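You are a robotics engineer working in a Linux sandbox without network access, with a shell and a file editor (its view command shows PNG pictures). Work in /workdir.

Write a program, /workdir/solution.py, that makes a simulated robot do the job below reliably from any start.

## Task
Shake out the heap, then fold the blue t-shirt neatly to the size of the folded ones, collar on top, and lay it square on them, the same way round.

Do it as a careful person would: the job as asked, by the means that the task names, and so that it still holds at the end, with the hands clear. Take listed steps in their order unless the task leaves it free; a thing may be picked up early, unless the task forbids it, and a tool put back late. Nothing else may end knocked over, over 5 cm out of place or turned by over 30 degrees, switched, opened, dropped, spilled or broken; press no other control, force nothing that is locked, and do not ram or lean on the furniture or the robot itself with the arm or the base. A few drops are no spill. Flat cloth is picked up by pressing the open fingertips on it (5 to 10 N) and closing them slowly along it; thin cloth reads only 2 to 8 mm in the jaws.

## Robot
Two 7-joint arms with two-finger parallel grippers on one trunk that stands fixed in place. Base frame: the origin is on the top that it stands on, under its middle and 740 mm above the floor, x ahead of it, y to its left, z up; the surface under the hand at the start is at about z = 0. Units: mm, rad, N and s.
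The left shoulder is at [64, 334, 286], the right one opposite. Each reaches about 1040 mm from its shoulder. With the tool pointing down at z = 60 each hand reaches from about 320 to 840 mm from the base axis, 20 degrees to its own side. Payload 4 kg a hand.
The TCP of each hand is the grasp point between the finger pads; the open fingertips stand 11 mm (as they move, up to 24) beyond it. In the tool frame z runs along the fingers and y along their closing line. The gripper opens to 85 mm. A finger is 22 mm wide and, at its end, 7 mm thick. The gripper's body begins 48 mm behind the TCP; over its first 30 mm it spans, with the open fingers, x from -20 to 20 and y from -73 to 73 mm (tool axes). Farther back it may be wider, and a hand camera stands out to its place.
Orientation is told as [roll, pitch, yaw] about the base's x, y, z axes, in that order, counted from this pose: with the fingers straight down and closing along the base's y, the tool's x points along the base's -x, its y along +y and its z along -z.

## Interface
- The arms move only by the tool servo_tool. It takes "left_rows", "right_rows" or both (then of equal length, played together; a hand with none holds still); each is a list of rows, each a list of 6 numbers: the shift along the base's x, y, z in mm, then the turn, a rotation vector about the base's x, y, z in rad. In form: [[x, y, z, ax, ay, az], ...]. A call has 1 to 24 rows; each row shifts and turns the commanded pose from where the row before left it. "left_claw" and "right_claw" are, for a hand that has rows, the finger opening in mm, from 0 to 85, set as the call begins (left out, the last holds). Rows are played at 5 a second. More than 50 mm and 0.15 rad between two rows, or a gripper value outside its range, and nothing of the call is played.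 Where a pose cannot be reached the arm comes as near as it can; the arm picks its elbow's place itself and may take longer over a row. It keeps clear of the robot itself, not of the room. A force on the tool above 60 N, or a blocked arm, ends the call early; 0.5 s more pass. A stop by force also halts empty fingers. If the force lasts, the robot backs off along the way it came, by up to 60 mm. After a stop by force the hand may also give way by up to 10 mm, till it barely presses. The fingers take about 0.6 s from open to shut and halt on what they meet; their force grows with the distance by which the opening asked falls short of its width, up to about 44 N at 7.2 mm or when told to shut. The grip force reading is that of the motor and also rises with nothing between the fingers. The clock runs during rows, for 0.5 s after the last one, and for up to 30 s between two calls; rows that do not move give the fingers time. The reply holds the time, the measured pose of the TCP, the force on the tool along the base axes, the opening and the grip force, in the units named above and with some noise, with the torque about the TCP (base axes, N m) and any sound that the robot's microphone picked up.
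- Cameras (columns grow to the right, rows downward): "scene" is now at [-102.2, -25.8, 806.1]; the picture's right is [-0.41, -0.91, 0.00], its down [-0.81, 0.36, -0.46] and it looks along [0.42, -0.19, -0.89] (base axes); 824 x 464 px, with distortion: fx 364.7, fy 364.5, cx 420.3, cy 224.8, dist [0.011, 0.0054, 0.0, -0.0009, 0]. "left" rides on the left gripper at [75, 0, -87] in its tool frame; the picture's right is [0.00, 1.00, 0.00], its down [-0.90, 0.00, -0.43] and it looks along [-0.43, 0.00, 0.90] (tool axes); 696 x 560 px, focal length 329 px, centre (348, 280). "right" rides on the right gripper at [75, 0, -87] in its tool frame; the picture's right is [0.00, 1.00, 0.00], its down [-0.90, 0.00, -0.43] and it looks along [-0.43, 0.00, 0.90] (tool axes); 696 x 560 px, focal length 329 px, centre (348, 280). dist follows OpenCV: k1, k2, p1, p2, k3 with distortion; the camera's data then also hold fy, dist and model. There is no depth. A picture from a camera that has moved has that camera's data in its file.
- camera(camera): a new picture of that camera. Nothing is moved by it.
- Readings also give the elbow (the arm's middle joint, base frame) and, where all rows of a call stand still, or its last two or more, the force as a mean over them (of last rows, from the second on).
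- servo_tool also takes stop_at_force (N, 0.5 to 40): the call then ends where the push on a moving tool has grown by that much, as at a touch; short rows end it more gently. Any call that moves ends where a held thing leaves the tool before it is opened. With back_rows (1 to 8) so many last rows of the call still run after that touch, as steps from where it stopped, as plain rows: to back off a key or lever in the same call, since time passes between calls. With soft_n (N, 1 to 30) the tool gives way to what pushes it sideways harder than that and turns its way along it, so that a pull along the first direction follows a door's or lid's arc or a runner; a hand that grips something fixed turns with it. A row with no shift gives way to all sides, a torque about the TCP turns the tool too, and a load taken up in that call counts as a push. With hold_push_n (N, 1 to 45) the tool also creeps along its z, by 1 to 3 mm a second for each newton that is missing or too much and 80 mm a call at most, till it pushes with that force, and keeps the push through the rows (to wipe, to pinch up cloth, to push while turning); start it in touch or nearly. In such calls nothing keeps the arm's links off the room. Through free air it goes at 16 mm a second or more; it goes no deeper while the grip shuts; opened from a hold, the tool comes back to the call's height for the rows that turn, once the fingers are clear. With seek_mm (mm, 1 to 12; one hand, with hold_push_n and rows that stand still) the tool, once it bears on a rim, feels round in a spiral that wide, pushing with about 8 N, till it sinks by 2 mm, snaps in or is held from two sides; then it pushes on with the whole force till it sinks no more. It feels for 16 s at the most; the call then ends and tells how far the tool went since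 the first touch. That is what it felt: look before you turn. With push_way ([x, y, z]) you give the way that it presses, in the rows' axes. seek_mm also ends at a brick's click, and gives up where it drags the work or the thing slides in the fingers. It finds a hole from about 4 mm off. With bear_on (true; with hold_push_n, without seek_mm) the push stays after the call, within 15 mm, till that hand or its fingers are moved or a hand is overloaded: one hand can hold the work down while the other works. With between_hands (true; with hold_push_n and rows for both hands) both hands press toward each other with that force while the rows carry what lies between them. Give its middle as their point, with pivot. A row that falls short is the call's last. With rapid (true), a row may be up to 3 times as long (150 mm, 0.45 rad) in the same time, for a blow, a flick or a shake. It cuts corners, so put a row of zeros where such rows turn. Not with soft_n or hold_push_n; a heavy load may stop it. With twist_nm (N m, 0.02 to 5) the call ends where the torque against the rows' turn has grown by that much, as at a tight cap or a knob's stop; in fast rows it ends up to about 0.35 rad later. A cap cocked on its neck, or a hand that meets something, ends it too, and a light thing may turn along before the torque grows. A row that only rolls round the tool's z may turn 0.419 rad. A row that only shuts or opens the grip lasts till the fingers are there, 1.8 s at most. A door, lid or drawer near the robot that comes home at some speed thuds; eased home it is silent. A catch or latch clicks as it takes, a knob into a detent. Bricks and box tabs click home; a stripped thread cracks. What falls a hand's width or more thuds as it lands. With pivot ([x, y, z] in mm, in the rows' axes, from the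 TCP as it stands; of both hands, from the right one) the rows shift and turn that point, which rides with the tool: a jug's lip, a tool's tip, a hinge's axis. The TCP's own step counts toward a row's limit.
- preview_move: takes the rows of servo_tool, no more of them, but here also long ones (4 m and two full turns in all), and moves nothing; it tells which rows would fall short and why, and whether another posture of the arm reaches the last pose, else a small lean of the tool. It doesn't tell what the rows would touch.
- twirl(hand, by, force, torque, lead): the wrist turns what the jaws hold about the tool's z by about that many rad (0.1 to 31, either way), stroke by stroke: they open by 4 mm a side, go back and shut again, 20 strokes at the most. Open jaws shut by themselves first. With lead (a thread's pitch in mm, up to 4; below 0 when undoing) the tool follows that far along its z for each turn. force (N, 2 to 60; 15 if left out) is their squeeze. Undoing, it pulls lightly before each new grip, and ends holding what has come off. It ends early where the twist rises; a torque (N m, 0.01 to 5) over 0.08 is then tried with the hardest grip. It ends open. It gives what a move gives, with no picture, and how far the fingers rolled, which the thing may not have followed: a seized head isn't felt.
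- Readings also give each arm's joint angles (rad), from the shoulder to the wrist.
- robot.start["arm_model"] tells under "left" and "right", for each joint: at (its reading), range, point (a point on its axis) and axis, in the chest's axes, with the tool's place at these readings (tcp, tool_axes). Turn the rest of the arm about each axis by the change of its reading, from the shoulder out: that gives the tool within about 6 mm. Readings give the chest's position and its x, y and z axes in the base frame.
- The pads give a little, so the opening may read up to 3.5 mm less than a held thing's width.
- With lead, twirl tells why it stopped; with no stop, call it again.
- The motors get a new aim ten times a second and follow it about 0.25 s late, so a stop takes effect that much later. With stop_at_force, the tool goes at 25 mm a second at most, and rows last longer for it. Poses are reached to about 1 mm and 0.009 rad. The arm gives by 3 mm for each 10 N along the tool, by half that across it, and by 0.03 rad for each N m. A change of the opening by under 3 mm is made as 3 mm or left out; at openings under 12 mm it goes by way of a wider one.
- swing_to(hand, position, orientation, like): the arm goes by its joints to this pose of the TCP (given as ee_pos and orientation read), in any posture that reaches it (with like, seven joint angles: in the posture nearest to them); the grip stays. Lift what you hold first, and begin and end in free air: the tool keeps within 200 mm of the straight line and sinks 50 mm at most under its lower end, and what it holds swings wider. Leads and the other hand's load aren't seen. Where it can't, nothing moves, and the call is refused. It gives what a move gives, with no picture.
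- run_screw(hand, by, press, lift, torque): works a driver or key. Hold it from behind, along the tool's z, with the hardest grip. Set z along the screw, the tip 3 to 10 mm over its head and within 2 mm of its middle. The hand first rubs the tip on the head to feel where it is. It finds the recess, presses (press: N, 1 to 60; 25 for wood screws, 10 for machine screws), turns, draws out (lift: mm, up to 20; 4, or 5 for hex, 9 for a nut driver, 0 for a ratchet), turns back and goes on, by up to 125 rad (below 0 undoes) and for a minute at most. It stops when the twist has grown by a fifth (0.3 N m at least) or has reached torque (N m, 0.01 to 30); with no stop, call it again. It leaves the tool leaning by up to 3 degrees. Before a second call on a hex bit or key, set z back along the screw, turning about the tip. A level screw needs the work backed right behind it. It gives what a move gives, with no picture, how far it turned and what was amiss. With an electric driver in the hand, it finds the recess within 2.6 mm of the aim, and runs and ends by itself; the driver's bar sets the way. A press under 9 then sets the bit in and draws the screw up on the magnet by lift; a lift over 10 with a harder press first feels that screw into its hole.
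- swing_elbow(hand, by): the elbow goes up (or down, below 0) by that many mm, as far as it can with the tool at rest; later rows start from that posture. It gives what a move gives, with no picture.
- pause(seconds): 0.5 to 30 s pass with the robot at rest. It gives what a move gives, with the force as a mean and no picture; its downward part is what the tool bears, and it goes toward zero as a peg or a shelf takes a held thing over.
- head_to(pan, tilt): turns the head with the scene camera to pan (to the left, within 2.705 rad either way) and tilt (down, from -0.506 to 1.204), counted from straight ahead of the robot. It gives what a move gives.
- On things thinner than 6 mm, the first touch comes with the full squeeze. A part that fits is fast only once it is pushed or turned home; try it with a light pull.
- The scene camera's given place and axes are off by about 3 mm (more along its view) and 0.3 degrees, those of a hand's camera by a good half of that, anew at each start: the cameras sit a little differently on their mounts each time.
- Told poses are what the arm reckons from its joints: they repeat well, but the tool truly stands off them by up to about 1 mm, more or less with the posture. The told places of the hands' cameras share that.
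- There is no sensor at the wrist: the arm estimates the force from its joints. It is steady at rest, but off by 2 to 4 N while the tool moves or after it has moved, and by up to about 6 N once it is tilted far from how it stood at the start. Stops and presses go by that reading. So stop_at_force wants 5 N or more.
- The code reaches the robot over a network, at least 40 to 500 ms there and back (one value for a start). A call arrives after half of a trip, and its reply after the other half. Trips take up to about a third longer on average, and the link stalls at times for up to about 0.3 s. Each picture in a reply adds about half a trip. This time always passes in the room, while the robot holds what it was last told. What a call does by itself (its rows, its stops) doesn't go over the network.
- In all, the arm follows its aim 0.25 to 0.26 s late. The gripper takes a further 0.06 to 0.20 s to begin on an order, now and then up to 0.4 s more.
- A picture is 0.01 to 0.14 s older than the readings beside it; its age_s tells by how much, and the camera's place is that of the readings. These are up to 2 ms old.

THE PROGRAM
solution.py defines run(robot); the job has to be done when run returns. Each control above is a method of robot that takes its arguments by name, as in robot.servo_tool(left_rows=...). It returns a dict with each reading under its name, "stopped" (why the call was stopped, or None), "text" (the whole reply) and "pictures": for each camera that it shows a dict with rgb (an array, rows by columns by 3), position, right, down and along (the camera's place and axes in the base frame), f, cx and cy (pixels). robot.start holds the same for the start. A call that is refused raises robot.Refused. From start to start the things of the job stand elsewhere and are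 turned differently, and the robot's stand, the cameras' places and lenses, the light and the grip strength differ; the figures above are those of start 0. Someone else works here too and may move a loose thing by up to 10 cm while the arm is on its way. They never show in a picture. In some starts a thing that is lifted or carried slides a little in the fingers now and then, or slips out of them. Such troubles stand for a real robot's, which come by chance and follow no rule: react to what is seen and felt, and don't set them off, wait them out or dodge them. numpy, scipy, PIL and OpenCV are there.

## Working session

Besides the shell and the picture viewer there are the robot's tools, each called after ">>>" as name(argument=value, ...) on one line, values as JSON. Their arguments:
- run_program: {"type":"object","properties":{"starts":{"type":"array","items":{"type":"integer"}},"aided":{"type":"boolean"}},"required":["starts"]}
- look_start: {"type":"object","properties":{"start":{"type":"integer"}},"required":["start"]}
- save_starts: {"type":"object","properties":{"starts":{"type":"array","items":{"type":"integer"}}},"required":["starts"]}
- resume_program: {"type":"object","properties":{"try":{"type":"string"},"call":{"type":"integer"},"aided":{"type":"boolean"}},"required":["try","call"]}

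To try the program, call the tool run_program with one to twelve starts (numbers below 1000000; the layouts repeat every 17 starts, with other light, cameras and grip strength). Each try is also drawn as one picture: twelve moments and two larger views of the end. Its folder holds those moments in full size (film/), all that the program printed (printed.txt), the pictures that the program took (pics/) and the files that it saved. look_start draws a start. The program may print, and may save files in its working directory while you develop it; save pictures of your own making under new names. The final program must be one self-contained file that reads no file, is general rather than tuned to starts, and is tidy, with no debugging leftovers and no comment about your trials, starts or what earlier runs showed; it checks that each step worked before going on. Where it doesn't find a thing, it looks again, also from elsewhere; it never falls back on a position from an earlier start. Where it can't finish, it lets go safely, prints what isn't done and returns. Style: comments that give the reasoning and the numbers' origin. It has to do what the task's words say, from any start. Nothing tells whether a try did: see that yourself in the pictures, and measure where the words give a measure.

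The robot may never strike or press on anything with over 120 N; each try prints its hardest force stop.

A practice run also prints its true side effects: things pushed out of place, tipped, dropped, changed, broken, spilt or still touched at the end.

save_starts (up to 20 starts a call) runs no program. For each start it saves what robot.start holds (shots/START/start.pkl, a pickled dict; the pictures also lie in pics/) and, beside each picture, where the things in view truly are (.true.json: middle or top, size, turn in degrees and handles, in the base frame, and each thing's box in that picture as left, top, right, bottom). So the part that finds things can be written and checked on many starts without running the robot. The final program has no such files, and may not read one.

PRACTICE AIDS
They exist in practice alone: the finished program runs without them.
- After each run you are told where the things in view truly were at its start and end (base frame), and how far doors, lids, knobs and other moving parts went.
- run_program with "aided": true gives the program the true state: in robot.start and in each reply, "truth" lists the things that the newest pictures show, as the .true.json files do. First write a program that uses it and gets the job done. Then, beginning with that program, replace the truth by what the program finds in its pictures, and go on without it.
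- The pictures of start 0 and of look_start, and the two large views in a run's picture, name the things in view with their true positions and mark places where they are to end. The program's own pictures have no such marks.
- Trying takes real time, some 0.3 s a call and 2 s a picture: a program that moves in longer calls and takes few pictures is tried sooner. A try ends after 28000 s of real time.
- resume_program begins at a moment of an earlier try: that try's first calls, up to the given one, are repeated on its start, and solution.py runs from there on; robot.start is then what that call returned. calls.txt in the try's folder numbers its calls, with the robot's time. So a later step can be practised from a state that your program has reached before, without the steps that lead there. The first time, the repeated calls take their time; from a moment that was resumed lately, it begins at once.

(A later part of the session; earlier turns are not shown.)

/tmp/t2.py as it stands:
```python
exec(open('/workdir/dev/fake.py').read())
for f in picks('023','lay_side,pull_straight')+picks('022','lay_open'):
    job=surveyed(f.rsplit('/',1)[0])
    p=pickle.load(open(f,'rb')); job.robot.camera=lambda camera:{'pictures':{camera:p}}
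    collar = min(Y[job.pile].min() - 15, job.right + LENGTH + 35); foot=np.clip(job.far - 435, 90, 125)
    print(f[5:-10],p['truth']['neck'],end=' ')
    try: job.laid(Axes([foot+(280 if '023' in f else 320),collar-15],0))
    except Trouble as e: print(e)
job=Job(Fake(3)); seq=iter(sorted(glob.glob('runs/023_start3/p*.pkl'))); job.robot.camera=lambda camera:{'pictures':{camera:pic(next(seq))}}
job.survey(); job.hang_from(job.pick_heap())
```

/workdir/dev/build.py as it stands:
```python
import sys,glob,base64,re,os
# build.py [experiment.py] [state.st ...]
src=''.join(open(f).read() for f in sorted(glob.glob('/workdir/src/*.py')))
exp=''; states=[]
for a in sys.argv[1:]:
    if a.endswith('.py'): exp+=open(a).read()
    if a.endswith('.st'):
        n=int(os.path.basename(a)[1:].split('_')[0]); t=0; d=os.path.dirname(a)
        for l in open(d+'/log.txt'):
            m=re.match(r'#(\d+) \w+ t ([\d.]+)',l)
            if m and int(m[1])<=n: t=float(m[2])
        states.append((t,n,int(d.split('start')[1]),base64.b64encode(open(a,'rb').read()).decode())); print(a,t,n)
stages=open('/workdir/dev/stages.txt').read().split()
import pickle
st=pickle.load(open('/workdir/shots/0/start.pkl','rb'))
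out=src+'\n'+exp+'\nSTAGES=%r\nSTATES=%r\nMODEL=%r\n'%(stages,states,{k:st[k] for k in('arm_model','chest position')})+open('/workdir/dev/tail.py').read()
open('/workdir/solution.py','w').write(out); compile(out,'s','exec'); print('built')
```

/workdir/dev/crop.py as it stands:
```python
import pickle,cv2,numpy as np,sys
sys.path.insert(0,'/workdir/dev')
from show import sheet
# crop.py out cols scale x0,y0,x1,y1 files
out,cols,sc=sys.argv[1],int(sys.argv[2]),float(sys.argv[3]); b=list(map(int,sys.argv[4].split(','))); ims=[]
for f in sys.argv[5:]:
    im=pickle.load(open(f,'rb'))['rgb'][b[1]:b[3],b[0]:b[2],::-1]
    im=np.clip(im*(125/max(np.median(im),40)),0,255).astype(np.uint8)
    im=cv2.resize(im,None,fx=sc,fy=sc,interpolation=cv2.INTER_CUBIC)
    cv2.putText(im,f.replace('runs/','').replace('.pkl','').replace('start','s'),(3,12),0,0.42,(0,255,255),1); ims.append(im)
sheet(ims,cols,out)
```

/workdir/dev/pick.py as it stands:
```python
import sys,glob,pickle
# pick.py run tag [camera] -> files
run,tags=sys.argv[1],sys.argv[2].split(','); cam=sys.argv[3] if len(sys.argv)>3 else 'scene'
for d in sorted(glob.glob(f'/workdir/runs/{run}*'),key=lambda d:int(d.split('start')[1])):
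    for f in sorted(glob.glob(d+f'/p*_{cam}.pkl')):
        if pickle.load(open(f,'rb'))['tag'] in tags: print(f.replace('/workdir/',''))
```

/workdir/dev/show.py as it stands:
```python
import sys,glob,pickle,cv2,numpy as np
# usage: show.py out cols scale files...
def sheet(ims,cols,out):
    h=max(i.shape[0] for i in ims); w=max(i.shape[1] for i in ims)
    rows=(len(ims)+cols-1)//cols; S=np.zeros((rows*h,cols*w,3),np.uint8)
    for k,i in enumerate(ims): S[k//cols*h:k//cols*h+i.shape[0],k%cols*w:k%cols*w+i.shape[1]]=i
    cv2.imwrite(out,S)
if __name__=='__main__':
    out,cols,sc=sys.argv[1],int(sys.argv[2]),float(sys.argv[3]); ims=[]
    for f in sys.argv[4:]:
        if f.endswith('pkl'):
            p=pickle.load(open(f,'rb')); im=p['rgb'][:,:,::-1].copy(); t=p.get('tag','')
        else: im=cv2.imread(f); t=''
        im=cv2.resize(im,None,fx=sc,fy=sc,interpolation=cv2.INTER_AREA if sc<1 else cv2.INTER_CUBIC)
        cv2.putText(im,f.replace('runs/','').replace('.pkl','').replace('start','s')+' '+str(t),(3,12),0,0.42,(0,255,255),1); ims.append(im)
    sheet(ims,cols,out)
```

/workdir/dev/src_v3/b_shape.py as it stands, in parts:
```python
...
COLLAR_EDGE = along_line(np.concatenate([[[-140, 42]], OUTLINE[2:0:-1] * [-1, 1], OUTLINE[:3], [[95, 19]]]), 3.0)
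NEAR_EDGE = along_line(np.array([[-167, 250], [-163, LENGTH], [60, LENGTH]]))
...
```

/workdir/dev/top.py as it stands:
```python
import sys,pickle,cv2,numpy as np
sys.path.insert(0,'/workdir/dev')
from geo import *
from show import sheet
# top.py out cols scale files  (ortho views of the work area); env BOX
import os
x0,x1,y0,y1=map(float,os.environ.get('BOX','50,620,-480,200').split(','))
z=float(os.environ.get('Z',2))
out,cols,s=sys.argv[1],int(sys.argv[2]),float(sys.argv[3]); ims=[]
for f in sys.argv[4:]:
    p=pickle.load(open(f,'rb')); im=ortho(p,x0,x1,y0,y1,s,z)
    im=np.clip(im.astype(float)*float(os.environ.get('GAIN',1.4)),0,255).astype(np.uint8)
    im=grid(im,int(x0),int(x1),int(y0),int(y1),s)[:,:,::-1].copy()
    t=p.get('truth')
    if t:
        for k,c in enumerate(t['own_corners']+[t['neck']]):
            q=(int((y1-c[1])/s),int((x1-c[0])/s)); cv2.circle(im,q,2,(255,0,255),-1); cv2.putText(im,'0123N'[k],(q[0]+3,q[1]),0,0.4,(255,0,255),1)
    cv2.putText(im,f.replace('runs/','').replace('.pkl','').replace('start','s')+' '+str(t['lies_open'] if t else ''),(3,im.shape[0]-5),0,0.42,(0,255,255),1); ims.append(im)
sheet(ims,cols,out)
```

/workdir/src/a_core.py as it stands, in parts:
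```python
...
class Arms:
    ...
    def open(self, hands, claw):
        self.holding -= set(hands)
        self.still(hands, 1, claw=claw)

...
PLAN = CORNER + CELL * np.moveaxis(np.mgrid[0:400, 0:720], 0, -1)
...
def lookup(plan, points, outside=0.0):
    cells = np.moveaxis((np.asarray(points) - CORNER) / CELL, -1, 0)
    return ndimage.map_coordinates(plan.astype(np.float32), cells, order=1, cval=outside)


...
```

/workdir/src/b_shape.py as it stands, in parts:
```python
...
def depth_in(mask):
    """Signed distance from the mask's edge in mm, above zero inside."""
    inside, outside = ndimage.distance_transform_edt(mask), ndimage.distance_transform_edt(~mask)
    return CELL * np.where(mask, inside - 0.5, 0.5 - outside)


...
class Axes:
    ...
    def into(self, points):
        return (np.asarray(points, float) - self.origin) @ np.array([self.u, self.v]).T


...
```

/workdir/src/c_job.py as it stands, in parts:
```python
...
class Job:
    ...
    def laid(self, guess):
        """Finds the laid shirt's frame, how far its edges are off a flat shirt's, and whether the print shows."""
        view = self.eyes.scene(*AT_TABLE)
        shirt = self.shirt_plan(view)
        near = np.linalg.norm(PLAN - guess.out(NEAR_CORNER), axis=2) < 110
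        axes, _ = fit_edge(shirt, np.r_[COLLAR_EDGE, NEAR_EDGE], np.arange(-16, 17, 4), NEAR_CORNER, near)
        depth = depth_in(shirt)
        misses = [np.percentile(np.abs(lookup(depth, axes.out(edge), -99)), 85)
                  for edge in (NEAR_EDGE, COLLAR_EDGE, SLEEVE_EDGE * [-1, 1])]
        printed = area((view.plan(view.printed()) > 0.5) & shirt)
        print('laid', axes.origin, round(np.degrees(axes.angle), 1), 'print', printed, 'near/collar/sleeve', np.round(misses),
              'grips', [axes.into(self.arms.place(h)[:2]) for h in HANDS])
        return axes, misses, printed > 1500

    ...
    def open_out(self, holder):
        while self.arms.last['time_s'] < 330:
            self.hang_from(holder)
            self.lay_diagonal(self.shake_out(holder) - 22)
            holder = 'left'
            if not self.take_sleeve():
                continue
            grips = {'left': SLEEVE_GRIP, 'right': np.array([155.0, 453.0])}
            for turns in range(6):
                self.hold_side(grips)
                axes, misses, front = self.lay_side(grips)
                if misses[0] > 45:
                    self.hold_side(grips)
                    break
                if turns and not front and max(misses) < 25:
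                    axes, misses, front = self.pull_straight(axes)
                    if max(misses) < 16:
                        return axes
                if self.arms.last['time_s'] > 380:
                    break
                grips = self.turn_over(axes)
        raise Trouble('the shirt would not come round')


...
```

```bash
cd /workdir && python3 - <<'E'
f='src/c_job.py'; s=open(f).read()
s=s.replace("guess.out(NEAR_CORNER), axis=2) < 110","guess.out(NEAR_CORNER), axis=2) < 110 + max(0, -lookup(depth, guess.out([NEAR_CORNER]))[0])")
s=s.replace("""        near = np.linalg.norm(PLAN - guess""","""        depth = depth_in(shirt)
        near = np.linalg.norm(PLAN - guess""")
s=s.replace("""        depth = depth_in(shirt)
        misses = [np.percentile(np.abs(lookup(depth, axes.out(edge), -99)), 85)
                  for edge in (NEAR_EDGE, COLLAR_EDGE, SLEEVE_EDGE * [-1, 1])]
""","""        misses = [np.percentile(np.abs(lookup(depth, axes.out(edge), -99)), 85) for edge in (NEAR_EDGE, COLLAR_EDGE)]
        misses.append(max(0, axes.into(PLAN[shirt])[:, 0].min() + 250))
""")
s=s.replace("max(misses) < 25","max(misses) < 20").replace("max(misses) < 16","max(misses) < 12")
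open(f,'w').write(s)
E
python3 /tmp/t2.py | cut -c1-110 | head -24; python3 dev/build.py
```

```text
023_start0/p120 [397.0, 60.0, 2.0] laid [378.8  69.5] 8.2 print 9396.0 near/collar/sleeve [2. 7. 0.] grips [ar
023_start1/p117 [384.0, 21.0, 6.0] laid [389.4  76.2] 4.3 print 0.0 near/collar/sleeve [ 2. 49. 35.] grips [ar
023_start1/p132 [378.0, -36.0, 2.0] laid [444.8  51.9] -9.8 print 8308.0 near/collar/sleeve [18. 39.  0.] grip
023_start2/p093 [395.0, 53.0, 15.0] laid [387.9  74.4] 6.6 print 0.0 near/collar/sleeve [ 2. 29.  0.] grips [a
023_start2/p108 [360.0, 60.0, 2.0] laid [363.8  69.4] 0.6 print 9628.0 near/collar/sleeve [ 2.  4. 44.] grips 
023_start2/p123 [378.0, 37.0, 2.0] laid [462.9  55.6] -18.0 print 0.0 near/collar/sleeve [ 6. 19.  0.] grips [
023_start2/p125 [397.0, 32.0, 2.0] laid [477.   60.9] -2.2 print 0.0 near/collar/sleeve [ 7. 16.  0.] grips [a
023_start3/p115 [353.0, 82.0, 2.0] laid [343.3  82.4] 9.9 print 9072.0 near/collar/sleeve [2. 4. 0.] grips [ar
023_start3/p130 [303.0, 18.0, 2.0] laid [330.4 125.4] 3.3 print 0.0 near/collar/sleeve [ 4. 77. 16.] grips [ar
023_start5/p090 [374.0, 34.0, 5.0] laid [603.9 195.5] 3.1 print 12.0 near/collar/sleeve [ 42. 221.   0.] grips
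023_start9/p090 [395.0, 62.0, 2.0] laid [398.8  63.5] 1.6 print 9340.0 near/collar/sleeve [ 9. 12. 15.] grips 
023_start9/p105 [345.0, 55.0, 4.0] laid [357.4  66.7] -0.2 print 0.0 near/collar/sleeve [ 3.  7. 47.] grips [a
023_start9/p107 [423.0, 59.0, 3.0] laid [434.5  68.2] -0.9 print 0.0 near/collar/sleeve [ 2.  4. 44.] grips [a
023_start12/p088 [389.0, 52.0, 2.0] laid [381.7  57.2] 5.3 print 9040.0 near/collar/sleeve [ 3.  5. 16.] grips
023_start12/p103 [336.0, 44.0, 2.0] laid [375.5  62.7] -1.8 print 0.0 near/collar/sleeve [ 5. 21. 26.] grips [
023_start12/p105 [418.0, 49.0, 2.0] laid [456.3  62.3] -5.3 print 0.0 near/collar/sleeve [ 5. 17. 26.] grips [
023_start13/p117 [381.0, 66.0, 2.0] laid [378.6  76.7] 3.7 print 0.0 near/collar/sleeve [3. 5. 0.] grips [arra
023_start13/p132 [367.0, 51.0, 2.0] laid [458.5  75. ] -2.2 print 9636.0 near/collar/sleeve [92. 37.  0.] grip
022_start0/p118 [431.0, 68.0, 2.0] laid [415.   79.5] 2.1 print 9364.0 near/collar/sleeve [2. 7. 0.] grips [ar
022_start1/p115 [433.0, 28.0, 3.0] laid [406.1  65.6] 12.2 print 0.0 near/collar/sleeve [ 2. 32.  6.] grips [a
022_start1/p153 [449.0, 41.0, 2.0] laid [448.2  57.4] 0.4 print 9872.0 near/collar/sleeve [6. 8. 0.] grips [ar
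022_start3/p190 [389.0, 97.0, 2.0] laid [395.   97.9] 3.0 print 0.0 near/collar/sleeve [2. 6. 0.] grips [array
022_start3/p228 [383.0, 111.0, 2.0] laid [364.5 107. ] 2.9 print 9136.0 near/collar/sleeve [ 3.  9. 10.] grips
022_start5/p115 [442.0, 63.0, 2.0] laid [434.3  80.2] 5.4 print 0.0 near/collar/sleeve [ 2.  7. 10.] grips [ar
built
```

>>> run_program(starts=[0,3,5,13], aided=true)

```text
start 0: the program ran to its end; ended at 254 s after 135 calls; force stops 0; side effects: shop tee is still touched; picture: runs/024_start0/film.png
truly, at the start (base frame, mm): blue t-shirt middle [231.0, -206.0, 36.0], its own corners (two of the hem, then the upper outer ends) [[226.0, -132.0, 1.0], [256.0, -178.0, 2.0], [241.0, -306.0, 1.0], [162.0, -161.0, 5.0]], the middle of its top edge [223.0, -239.0, 52.0], 17% lying open; white bead middle [245.0, -540.0, 23.0], turned 90.0 degrees; red bead middle [245.0, -600.0, 23.0], turned 90.0 degrees; lure propeller middle [183.0, -570.0, 26.0], turned 90.0 degrees; lure parts board middle [150.0, -570.0, 14.0], turned 90.0 degrees; striped lure body middle [57.0, -540.0, 36.0], turned 90.0 degrees
truly, at the end (base frame, mm): blue t-shirt middle [399.0, -31.0, 638.0], its own corners (two of the hem, then the upper outer ends) [[345.0, -36.0, 706.0], [370.0, -92.0, 862.0], [355.0, 2.0, 539.0], [365.0, -70.0, 436.0]], the middle of its top edge [432.0, 37.0, 449.0], 11% lying open; folded blue t-shirt middle [379.0, 307.0, 31.0], turned 100.0 degrees; folded blue t-shirt middle [368.0, 295.0, 10.0], turned 98.0 degrees
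open_out(job.pick_heap())
  File "solution.py", line 774, in open_out
    self.lay_diagonal(self.shake_out(holder) - 22)
                      ~~~~~~~~~~~~~~^^^^^^^^
  File "solution.py", line 579, in shake_out
    raise Trouble('the shirt stays tangled')
<run_path>.Trouble: the shirt stays tangled

calls 135 t 253.7 real 1428

start 3: the program ran to its end; ended at 405 s after 190 calls; force stops 0; side effects: shop tee is still touched; picture: runs/024_start3/film.png
truly, at the start (base frame, mm): blue t-shirt middle [184.0, -169.0, 36.0], its own corners (two of the hem, then the upper outer ends) [[262.0, -172.0, 2.0], [182.0, -194.0, 5.0], [182.0, -70.0, 1.0], [245.0, -240.0, 2.0]], the middle of its top edge [98.0, -115.0, 5.0], 17% lying open; red bead middle [195.0, -550.0, 23.0], turned 90.0 degrees; white bead middle [195.0, -490.0, 23.0], turned 90.0 degrees; lure parts board middle [100.0, -520.0, 14.0], turned 90.0 degrees
truly, at the end (base frame, mm): blue t-shirt middle [375.0, -105.0, 7.0], its own corners (two of the hem, then the upper outer ends) [[246.0, -344.0, 2.0], [485.0, -336.0, 8.0], [456.0, 12.0, 10.0], [255.0, -17.0, 1.0]], the middle of its top edge [404.0, 81.0, 2.0], 76% lying open; white bead middle [195.0, -490.0, 23.0], turned 90.0 degrees; red bead middle [195.0, -550.0, 23.0], turned 90.0 degrees; lure propeller middle [133.0, -520.0, 26.0], turned 90.0 degrees; lure parts board middle [100.0, -520.0, 14.0], turned 90.0 degrees; folded blue t-shirt middle [267.0, 382.0, 10.0], turned 86.0 degrees; folded blue t-shirt middle [276.0, 384.0, 31.0], turned 89.0 degrees
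(): _run(r)
                                                     ~~~~^^^
  File "solution.py", line 801, in run
    axes = job.open_out(job.pick_heap())
  File "solution.py", line 792, in open_out
    raise Trouble('the shirt would not come round')
<run_path>.Trouble: the shirt would not come round

calls 190 t 404.8 real 2159

start 5: the program ran to its end; ended at 398 s after 208 calls; force stops 0; side effects: shop tee is still touched; picture: runs/024_start5/film.png
truly, at the start (base frame, mm): blue t-shirt middle [254.0, -202.0, 36.0], its own corners (two of the hem, then the upper outer ends) [[176.0, -198.0, 2.0], [256.0, -176.0, 5.0], [256.0, -300.0, 1.0], [193.0, -130.0, 2.0]], the middle of its top edge [340.0, -256.0, 5.0], 17% lying open; white bead middle [245.0, -540.0, 23.0], turned 90.0 degrees; red bead middle [245.0, -600.0, 23.0], turned 90.0 degrees; lure propeller middle [183.0, -570.0, 26.0], turned 90.0 degrees; lure parts board middle [150.0, -570.0, 14.0], turned 90.0 degrees; folded blue t-shirt middle [376.0, 249.0, 31.0], turned 101.0 degrees; striped lure body middle [57.0, -540.0, 36.0], turned 90.0 degrees; folded blue t-shirt middle [365.0, 237.0, 10.0], turned 99.0 degrees
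truly, at the end (base frame, mm): blue t-shirt middle [394.0, -152.0, 8.0], its own corners (two of the hem, then the upper outer ends) [[519.0, -403.0, 4.0], [292.0, -391.0, 8.0], [300.0, -80.0, 1.0], [429.0, -32.0, 15.0]], the middle of its top edge [392.0, 36.0, 4.0], 70% lying open; folded blue t-shirt middle [365.0, 237.0, 10.0], turned 99.0 degrees; folded blue t-shirt middle [376.0, 249.0, 31.0], turned 101.0 degrees; white bead middle [245.0, -540.0, 23.0], turned 90.0 degrees; red bead middle [245.0, -600.0, 23.0], turned 90.0 degrees; lure propeller middle [183.0, -570.0, 26.0], turned 90.0 degrees; lure parts board middle [150.0, -570.0, 14.0], turned 90.0 degrees
(): _run(r)
                                                     ~~~~^^^
  File "solution.py", line 801, in run
    axes = job.open_out(job.pick_heap())
  File "solution.py", line 792, in open_out
    raise Trouble('the shirt would not come round')
<run_path>.Trouble: the shirt would not come round

calls 208 t 397.6 real 2052

start 13: the program ran to its end; ended at 303 s after 141 calls; force stops 0; side effects: none; picture: runs/024_start13/film.png
truly, at the start (base frame, mm): blue t-shirt middle [234.0, -219.0, 36.0], its own corners (two of the hem, then the upper outer ends) [[312.0, -222.0, 2.0], [232.0, -244.0, 5.0], [232.0, -120.0, 1.0], [295.0, -290.0, 2.0]], the middle of its top edge [148.0, -165.0, 5.0], 17% lying open; white bead middle [245.0, -540.0, 23.0], turned 90.0 degrees; lure parts board middle [150.0, -570.0, 14.0], turned 90.0 degrees
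truly, at the end (base frame, mm): blue t-shirt middle [377.0, 303.0, 55.0], its own corners (two of the hem, then the upper outer ends) [[271.0, 222.0, 43.0], [268.0, 396.0, 38.0], [373.0, 304.0, 46.0], [331.0, 251.0, 59.0]], the middle of its top edge [257.0, 333.0, 42.0], 30% lying open; folded blue t-shirt middle [378.0, 292.0, 31.0], turned 91.0 degrees; folded blue t-shirt middle [369.0, 288.0, 10.0], turned 88.0 degrees; white bead middle [245.0, -540.0, 23.0], turned 90.0 degrees; red bead middle [245.0, -600.0, 23.0], turned 90.0 degrees; lure propeller middle [183.0, -570.0, 26.0], turned 90.0 degrees
calls 141 t 302.6 real 1263
```

```bash
cd /workdir; for s in 0 3 5 13; do echo "--- $s"; grep -E "^(length|diagonal|laid|near \{|corners|pile)" runs/024_start$s/log.txt | cut -c1-200; done; python3 dev/top.py /tmp/a.png 6 2.2 $(python3 dev/pick.py 024 take_sleeve,lay_side,pull_straight); python3 dev/crop.py /tmp/b.png 7 0.85 270,0,580,400 $(python3 dev/pick.py 024 hold_side)
```

```text
--- 0
pile [380.4 309.1] 9.637537956237793 209.36203002929688 237.09771728515625 43.0 0.9903865648235509 [34.  -3.4]
length 264.7084148422657
length 333.7084148422657
length 348.70841484226565
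length 321.7084148422657
length 420.70841484226565
length 420.70841484226565
length 420.70841484226565
length 429.70841484226565
--- 3
pile [278. 387.] -1.4033418597069752e-14 218.0 252.0 25.0 0.9548076349219247 [ 35.5 -12.5]
length 264.7084148422657
length 465.70841484226565
diagonal 1.0555521 -1 [329.8  65.2] 44.23927811676566 72040.0
length 369.70841484226565
length 462.70841484226565
diagonal 2.352416 -1 [504.7  13.5] 5.30788823420031 50804.0
length 492.70841484226565
diagonal 0.94860816 -1 [240.6  25.5] 49.499416079685325 96452.0
laid [311.9 129.7] 17.4 print 8972.0 near/collar/sleeve [ 2. 52. 36.] grips [array([212.1, 173.2]), array([ 55. , 496.9])]
near {'left': array([-146.2,  101.4]), 'right': array([-134.7,  477.1])}
laid [291.4 111. ] 6.0 print 0.0 near/collar/sleeve [13. 52. 81.] grips [array([201.9, 105.3]), array([153.5, 469.3])]
near {'left': array([-142.4,   99.3]), 'right': array([-143.5,  444.3])}
laid [392.4 111.1] -7.3 print 7672.0 near/collar/sleeve [ 7. 16. 33.] grips [array([118.2,  70.4]), array([164.3, 433.9])]
near {'left': array([-162.2,  100.4]), 'right': array([-140. ,  463.6])}
laid [452.3 107.6] -17.7 print 0.0 near/collar/sleeve [11. 16. 43.] grips [array([88.3, 56.2]), array([180. , 412.5])]
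near {'left': array([-176.2,  100.1]), 'right': array([-142.1,  470.8])}
laid [392.  113.2] -4.6 print 8116.0 near/collar/sleeve [ 5. 35. 72.] grips [array([148. ,  75.3]), array([143.8, 442.6])]
--- 5
pile [373.7 251.2] 10.407711029052734 202.3152313232422 227.993408203125 54.0 0.9811764215771697 [33.2 -2. ]
length 243.7084148422657
length 498.70841484226565
diagonal 0.7821208 -1 [330.2  22.3] 39.05679187641354 111508.0
laid [412.  81.] 7.3 print 9508.0 near/collar/sleeve [ 2.  8. 42.] grips [array([174.9, 118.5]), array([ 78.3, 462.2])]
near {'left': array([-173.3,   98.5]), 'right': array([-137.1,  466.8])}
laid [402.7  80.2] -0.3 print 0.0 near/collar/sleeve [ 3. 11. 20.] grips [array([163.4,  93.9]), array([131.1, 458.9])]
near {'left': array([-186.4,   99.8]), 'right': array([-137.2,  470.4])}
laid [402.   76.2] -0.9 print 9496.0 near/collar/sleeve [ 3.  4. 40.] grips [array([178.3,  86.2]), array([135.8, 453.6])]
near {'left': array([-160.9,   99. ]), 'right': array([-138.5,  468.1])}
laid [425.6  80.2] -4.4 print 0.0 near/collar/sleeve [ 4.  5. 57.] grips [array([134.7,  83.3]), array([141. , 451.5])]
near {'left': array([-151.1,   97.7]), 'right': array([-139.6,  467.6])}
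laid [428.9  80.8] -4.7 print 8796.0 near/collar/sleeve [ 4. 17. 62.] grips [array([122.4,  83.7]), array([140.1, 450.6])]
near {'left': array([-162.9,   99.4]), 'right': array([-139.5,  465.1])}
laid [432.7  77. ] -5.6 print 0.0 near/collar/sleeve [ 6. 10. 57.] grips [array([131.6,  77.7]), array([143.8, 444.9])]
near {'left': array([-163.3,   99. ]), 'right': array([-140.8,  464.3])}
length 471.70841484226565
diagonal 2.0776865 -1 [352.   61.5] 48.67577568540122 81304.0
laid [458.  107.6] 2.6 print 0.0 near/collar/sleeve [ 6. 39. 77.] grips [array([136.8, 130.9]), array([ 68.1, 478.5])]
near {'left': array([-126.3,   99.8]), 'right': array([-132. ,  464.5])}
laid [419.8  74.7] -3.3 print 7064.0 near/collar/sleeve [ 4. 41. 76.] grips [array([104.7,  82.2]), array([130.2, 447.9])]
near {'left': array([-117.5,  100.2]), 'right': array([-144.9,  464. ])}
laid [409.   76.7] -0.8 print 0.0 near/collar/sleeve [ 2. 33. 83.] grips [array([103.1,  88.1]), array([135.2, 455.8])]
--- 13
pile [373.9 290. ] 1.0609116554260252 209.89065551757812 238.1087188720703 42.0 0.9863279358645582 [34.5 -8.3]
length 285.7084148422657
length 483.70841484226565
diagonal 0.99703485 -1 [257.4   3. ] 49.98239036403819 103928.0
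laid [407.9  88.3] 6.0 print 0.0 near/collar/sleeve [ 2. 17. 41.] grips [array([177.7, 125.7]), array([ 86.3, 471.3])]
near {'left': array([-169.2,   99.1]), 'right': array([-136.6,  463.6])}
laid [386.5  66.1] -1.2 print 9780.0 near/collar/sleeve [4. 3. 1.] grips [array([172.9,  79.2]), array([147.3, 445.9])]
near {'left': array([-190.,  101.]), 'right': array([-142.2,  466.1])}
laid [397.3  69.8] -1.5 print 0.0 near/collar/sleeve [4. 7. 7.] grips [array([183.6,  83. ]), array([146. , 448.8])]
laid [422.1  70. ] 0.3 print 0.0 near/collar/sleeve [4. 8. 5.] grips [array([180.6,  84.7]), array([142.9, 449.2])]
near {'left': array([-227.6,  151. ]), 'right': array([-150.5,  468.2])}
corners {'left': array([-81.2, 471.3]), 'right': array([ 76.9, 461.6])}
corners {'left': array([-77.7, 205.3]), 'right': array([ 90.4, 199.7])}
```

View /tmp/a.png

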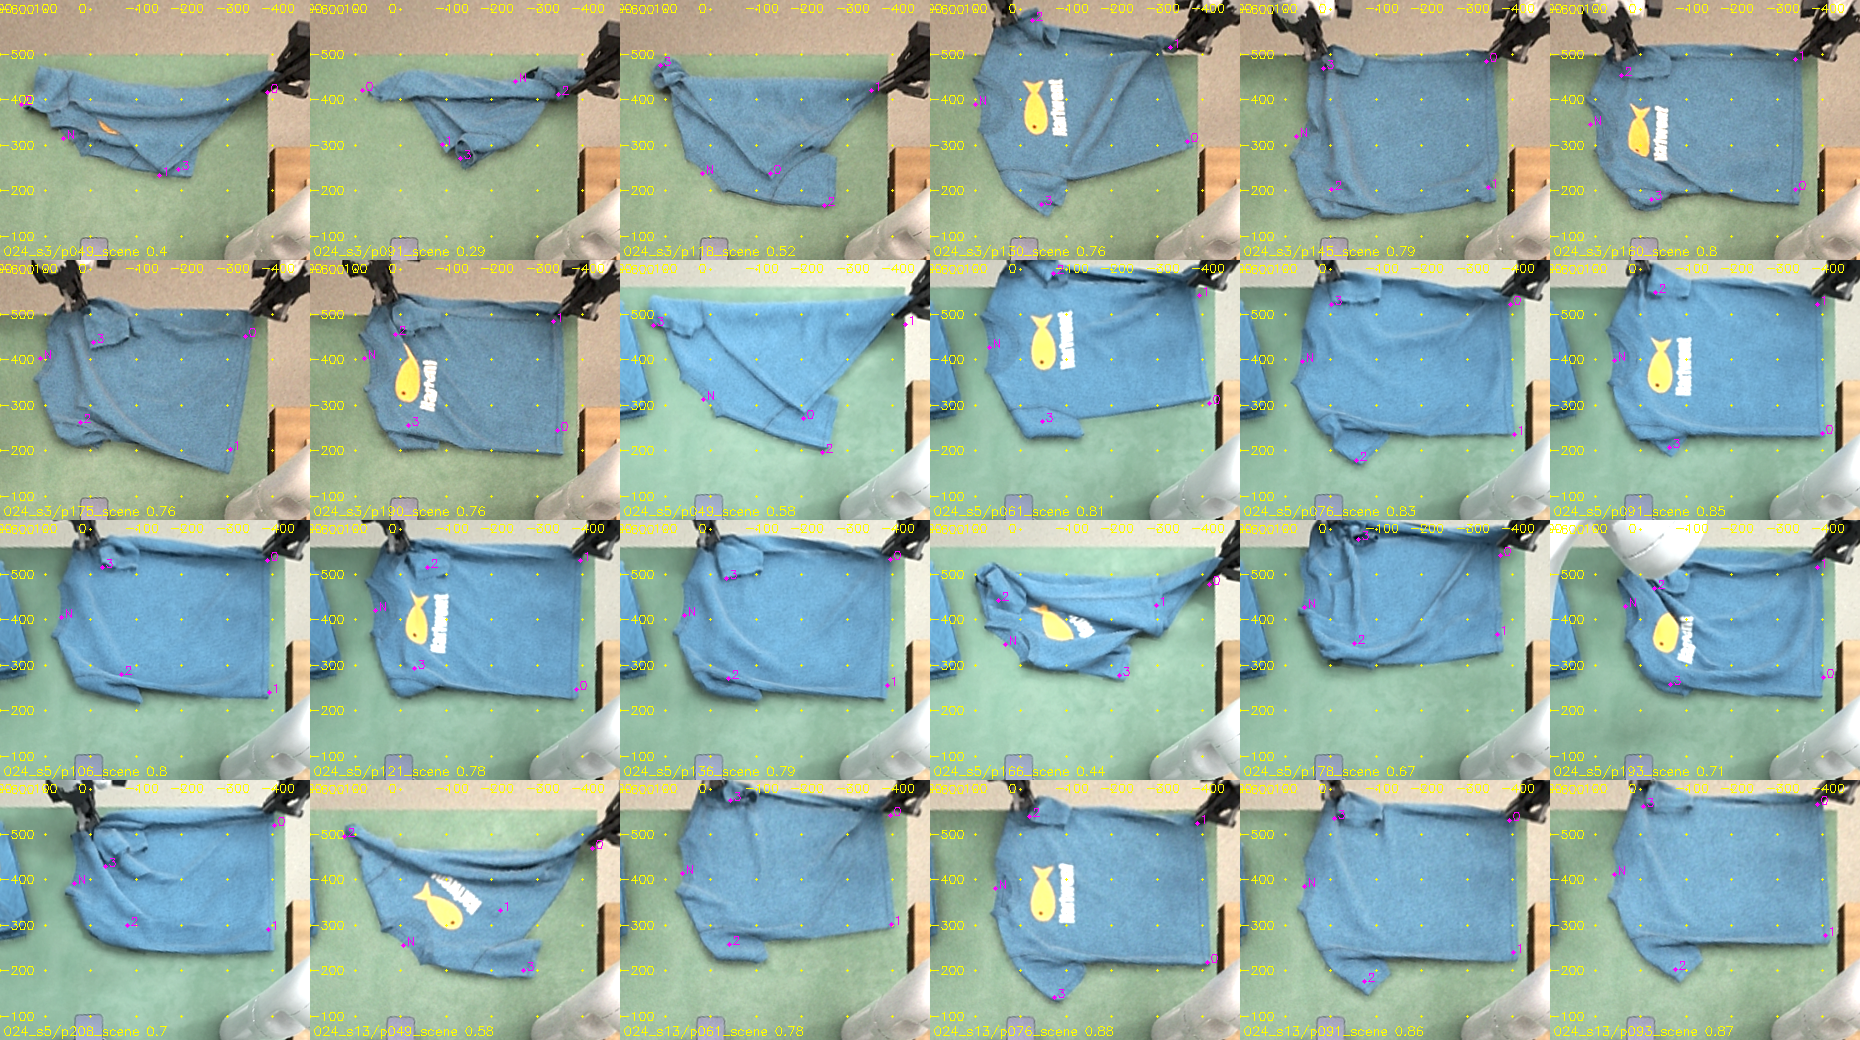

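View /tmp/b.png

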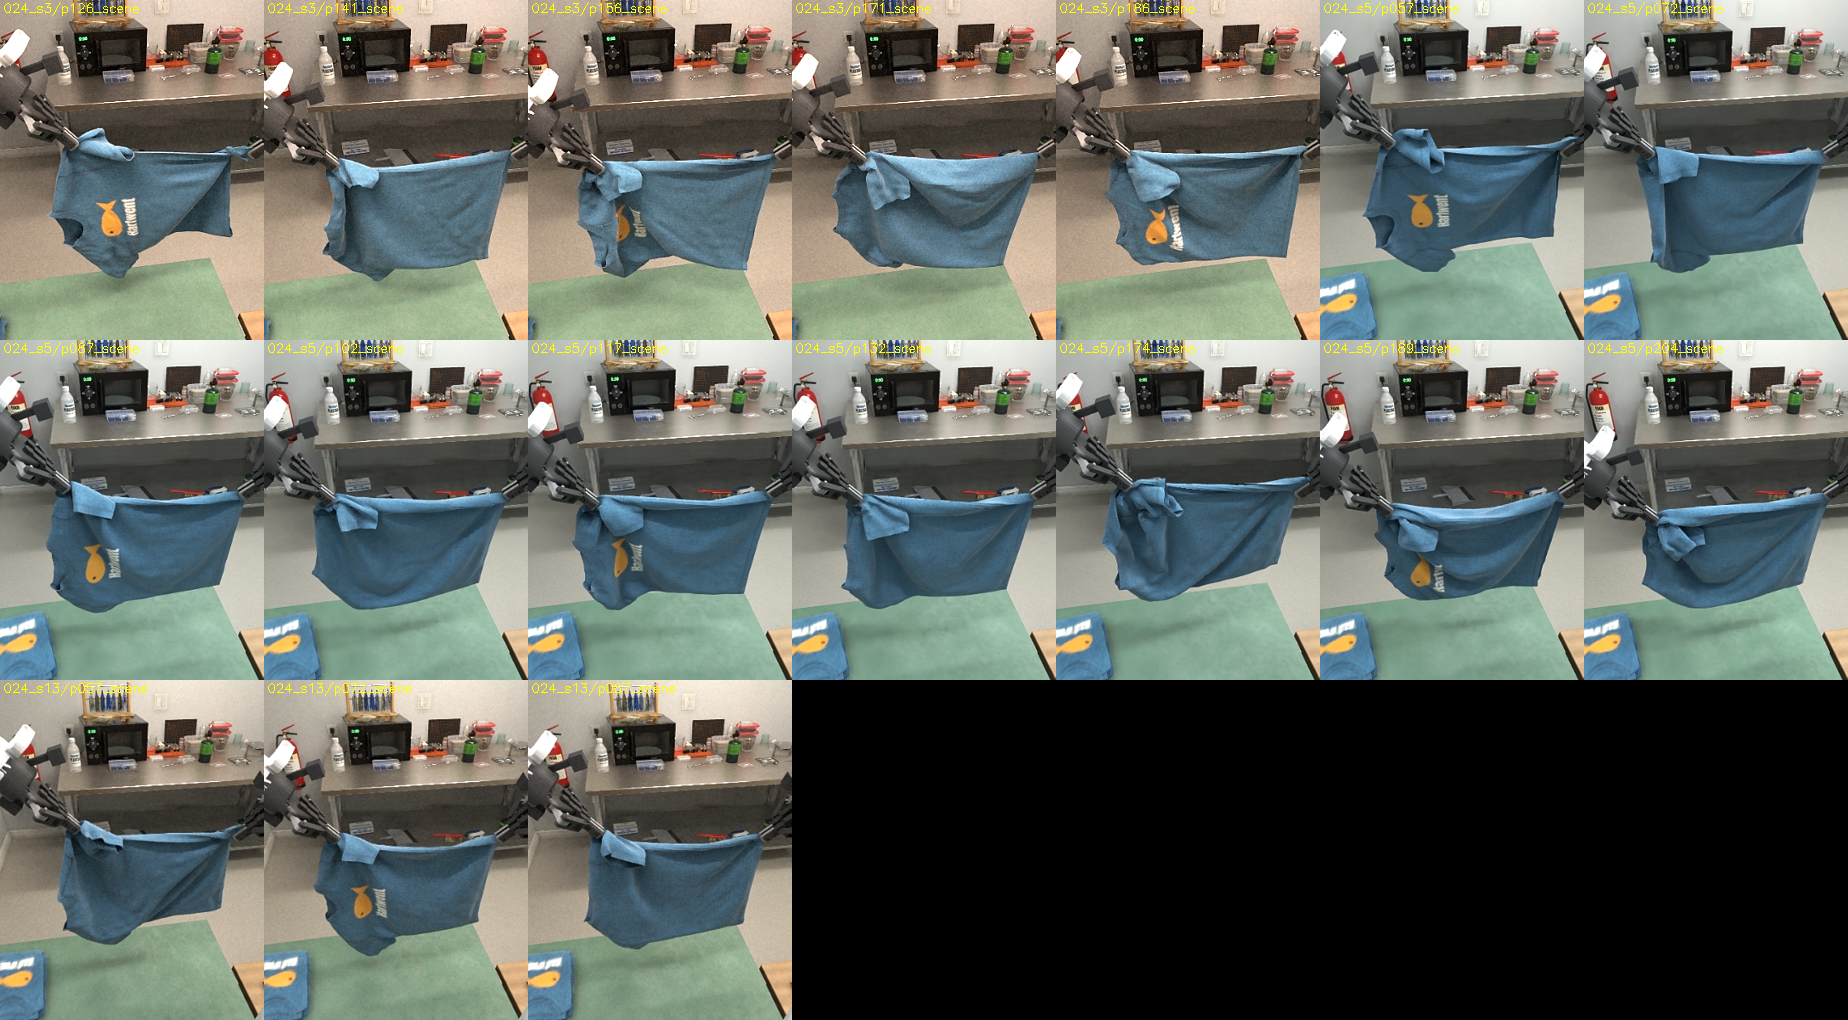

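```bash
cd /workdir && R=runs/024_start13; python3 dev/top.py /tmp/a1.png 4 1.5 $(python3 dev/pick.py 024_start13 fold_side,fold_half,take_near_side | tail -5) $(python3 dev/pick.py 024_start13 fold_half,transfer left | head -2);  GAIN=1.2 BOX=200,540,120,470 Z=52 python3 dev/top.py /tmp/a2.png 2 0.9 $R/p008_left.pkl $R/p141_left.pkl; python3 dev/crop.py /tmp/a3.png 3 1.1 200,20,540,330 $(python3 dev/pick.py 024_start13 transfer | sed -n 2,4p); python3 dev/show.py /tmp/a4.png 2 1 /tmp/a2.png /tmp/a3.png; python3 dev/crop.py /tmp/b.png 8 0.8 300,0,580,464 $(python3 dev/pick.py 024_start0 take_lowest | sed -n '1~2p') $(python3 dev/pick.py 024_start3 take_lowest | sed -n '1~2p'); grep -A2 "^outline" $R/log.txt; grep truth runs/024_start0/log.txt | sed -n '6~5p'
```

```text
outline v -2.0 480.0 
   near [ -94. -154. -195. -217. -237. -239. -213. -165. -163. -166. -166. -168. -168. -168. -168. -166.] 
   far  [ 68.  60.  22. 101. 105. 107. 111. 111. 113. 110. 110. 110. 110. 110. 104.  96.]
--
outline v -0.0 486.0 
   near [-84. -92. -93. -93. -93. -93. -91. -91. -93. -94. -92. -90. -88. -86. -86. -82.] 
   far  [ 76. 100. 105. 107.  89. 105. 115. 115. 115. 114. 114. 114. 110. 110. 108. 102.]
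--
outline v -0.0 484.0 
   near [-86. -94. -97. -97. -97. -97. -95. -95. -95. -94. -92. -92. -92. -92. -90. -86.] 
   far  [ 74. 100. 107. 109. 111. 113. 117. 119. 117. 116. 114. 116. 112. 110. 108. 106.]
--
outline v 17.0 217.0 
   near [-106. -106. -109. -107. -105. -104.] 
   far  [-88.   6.  87. 113. 119. 120.]
--
outline v -7.0 220.0 
   near [ -93. -106. -108. -111. -109. -105. -104.] 
   far  [ 57. 106. 102. 109. 113. 117. 118.]
      truth [[475.0, -99.0, 663.0], [438.0, -40.0, 644.0], [414.0, -4.0, 576.0], [419.0, 29.0, 582.0]] [356.0, -70.0, 613.0] 0.12 875.0
      truth [[400.0, 34.0, 578.0], [388.0, -20.0, 558.0], [384.0, -9.0, 846.0], [367.0, 18.0, 869.0]] [376.0, 56.0, 759.0] 0.11 899.0
      truth [[382.0, -74.0, 762.0], [414.0, -39.0, 833.0], [470.0, -49.0, 518.0], [488.0, -19.0, 504.0]] [369.0, -63.0, 506.0] 0.09 897.0
      truth [[464.0, -56.0, 538.0], [427.0, -65.0, 519.0], [387.0, -47.0, 786.0], [383.0, -32.0, 804.0]] [408.0, -56.0, 836.0] 0.08 907.0
      truth [[376.0, -54.0, 842.0], [404.0, -36.0, 833.0], [368.0, -64.0, 492.0], [418.0, -136.0, 472.0]] [388.0, 48.0, 438.0] 0.09 881.0
      truth [[438.0, -3.0, 432.0], [412.0, -43.0, 419.0], [363.0, -62.0, 646.0], [376.0, 19.0, 702.0]] [401.0, -51.0, 861.0] 0.08 884.0
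      truth [[400.0, -27.0, 770.0], [392.0, -53.0, 844.0], [319.0, -14.0, 538.0], [352.0, -67.0, 450.0]] [427.0, -13.0, 446.0] 0.1 891.0
      truth [[452.0, -8.0, 442.0], [443.0, -97.0, 414.0], [330.0, -21.0, 603.0], [363.0, -33.0, 694.0]] [398.0, -37.0, 869.0] 0.1 889.0
```

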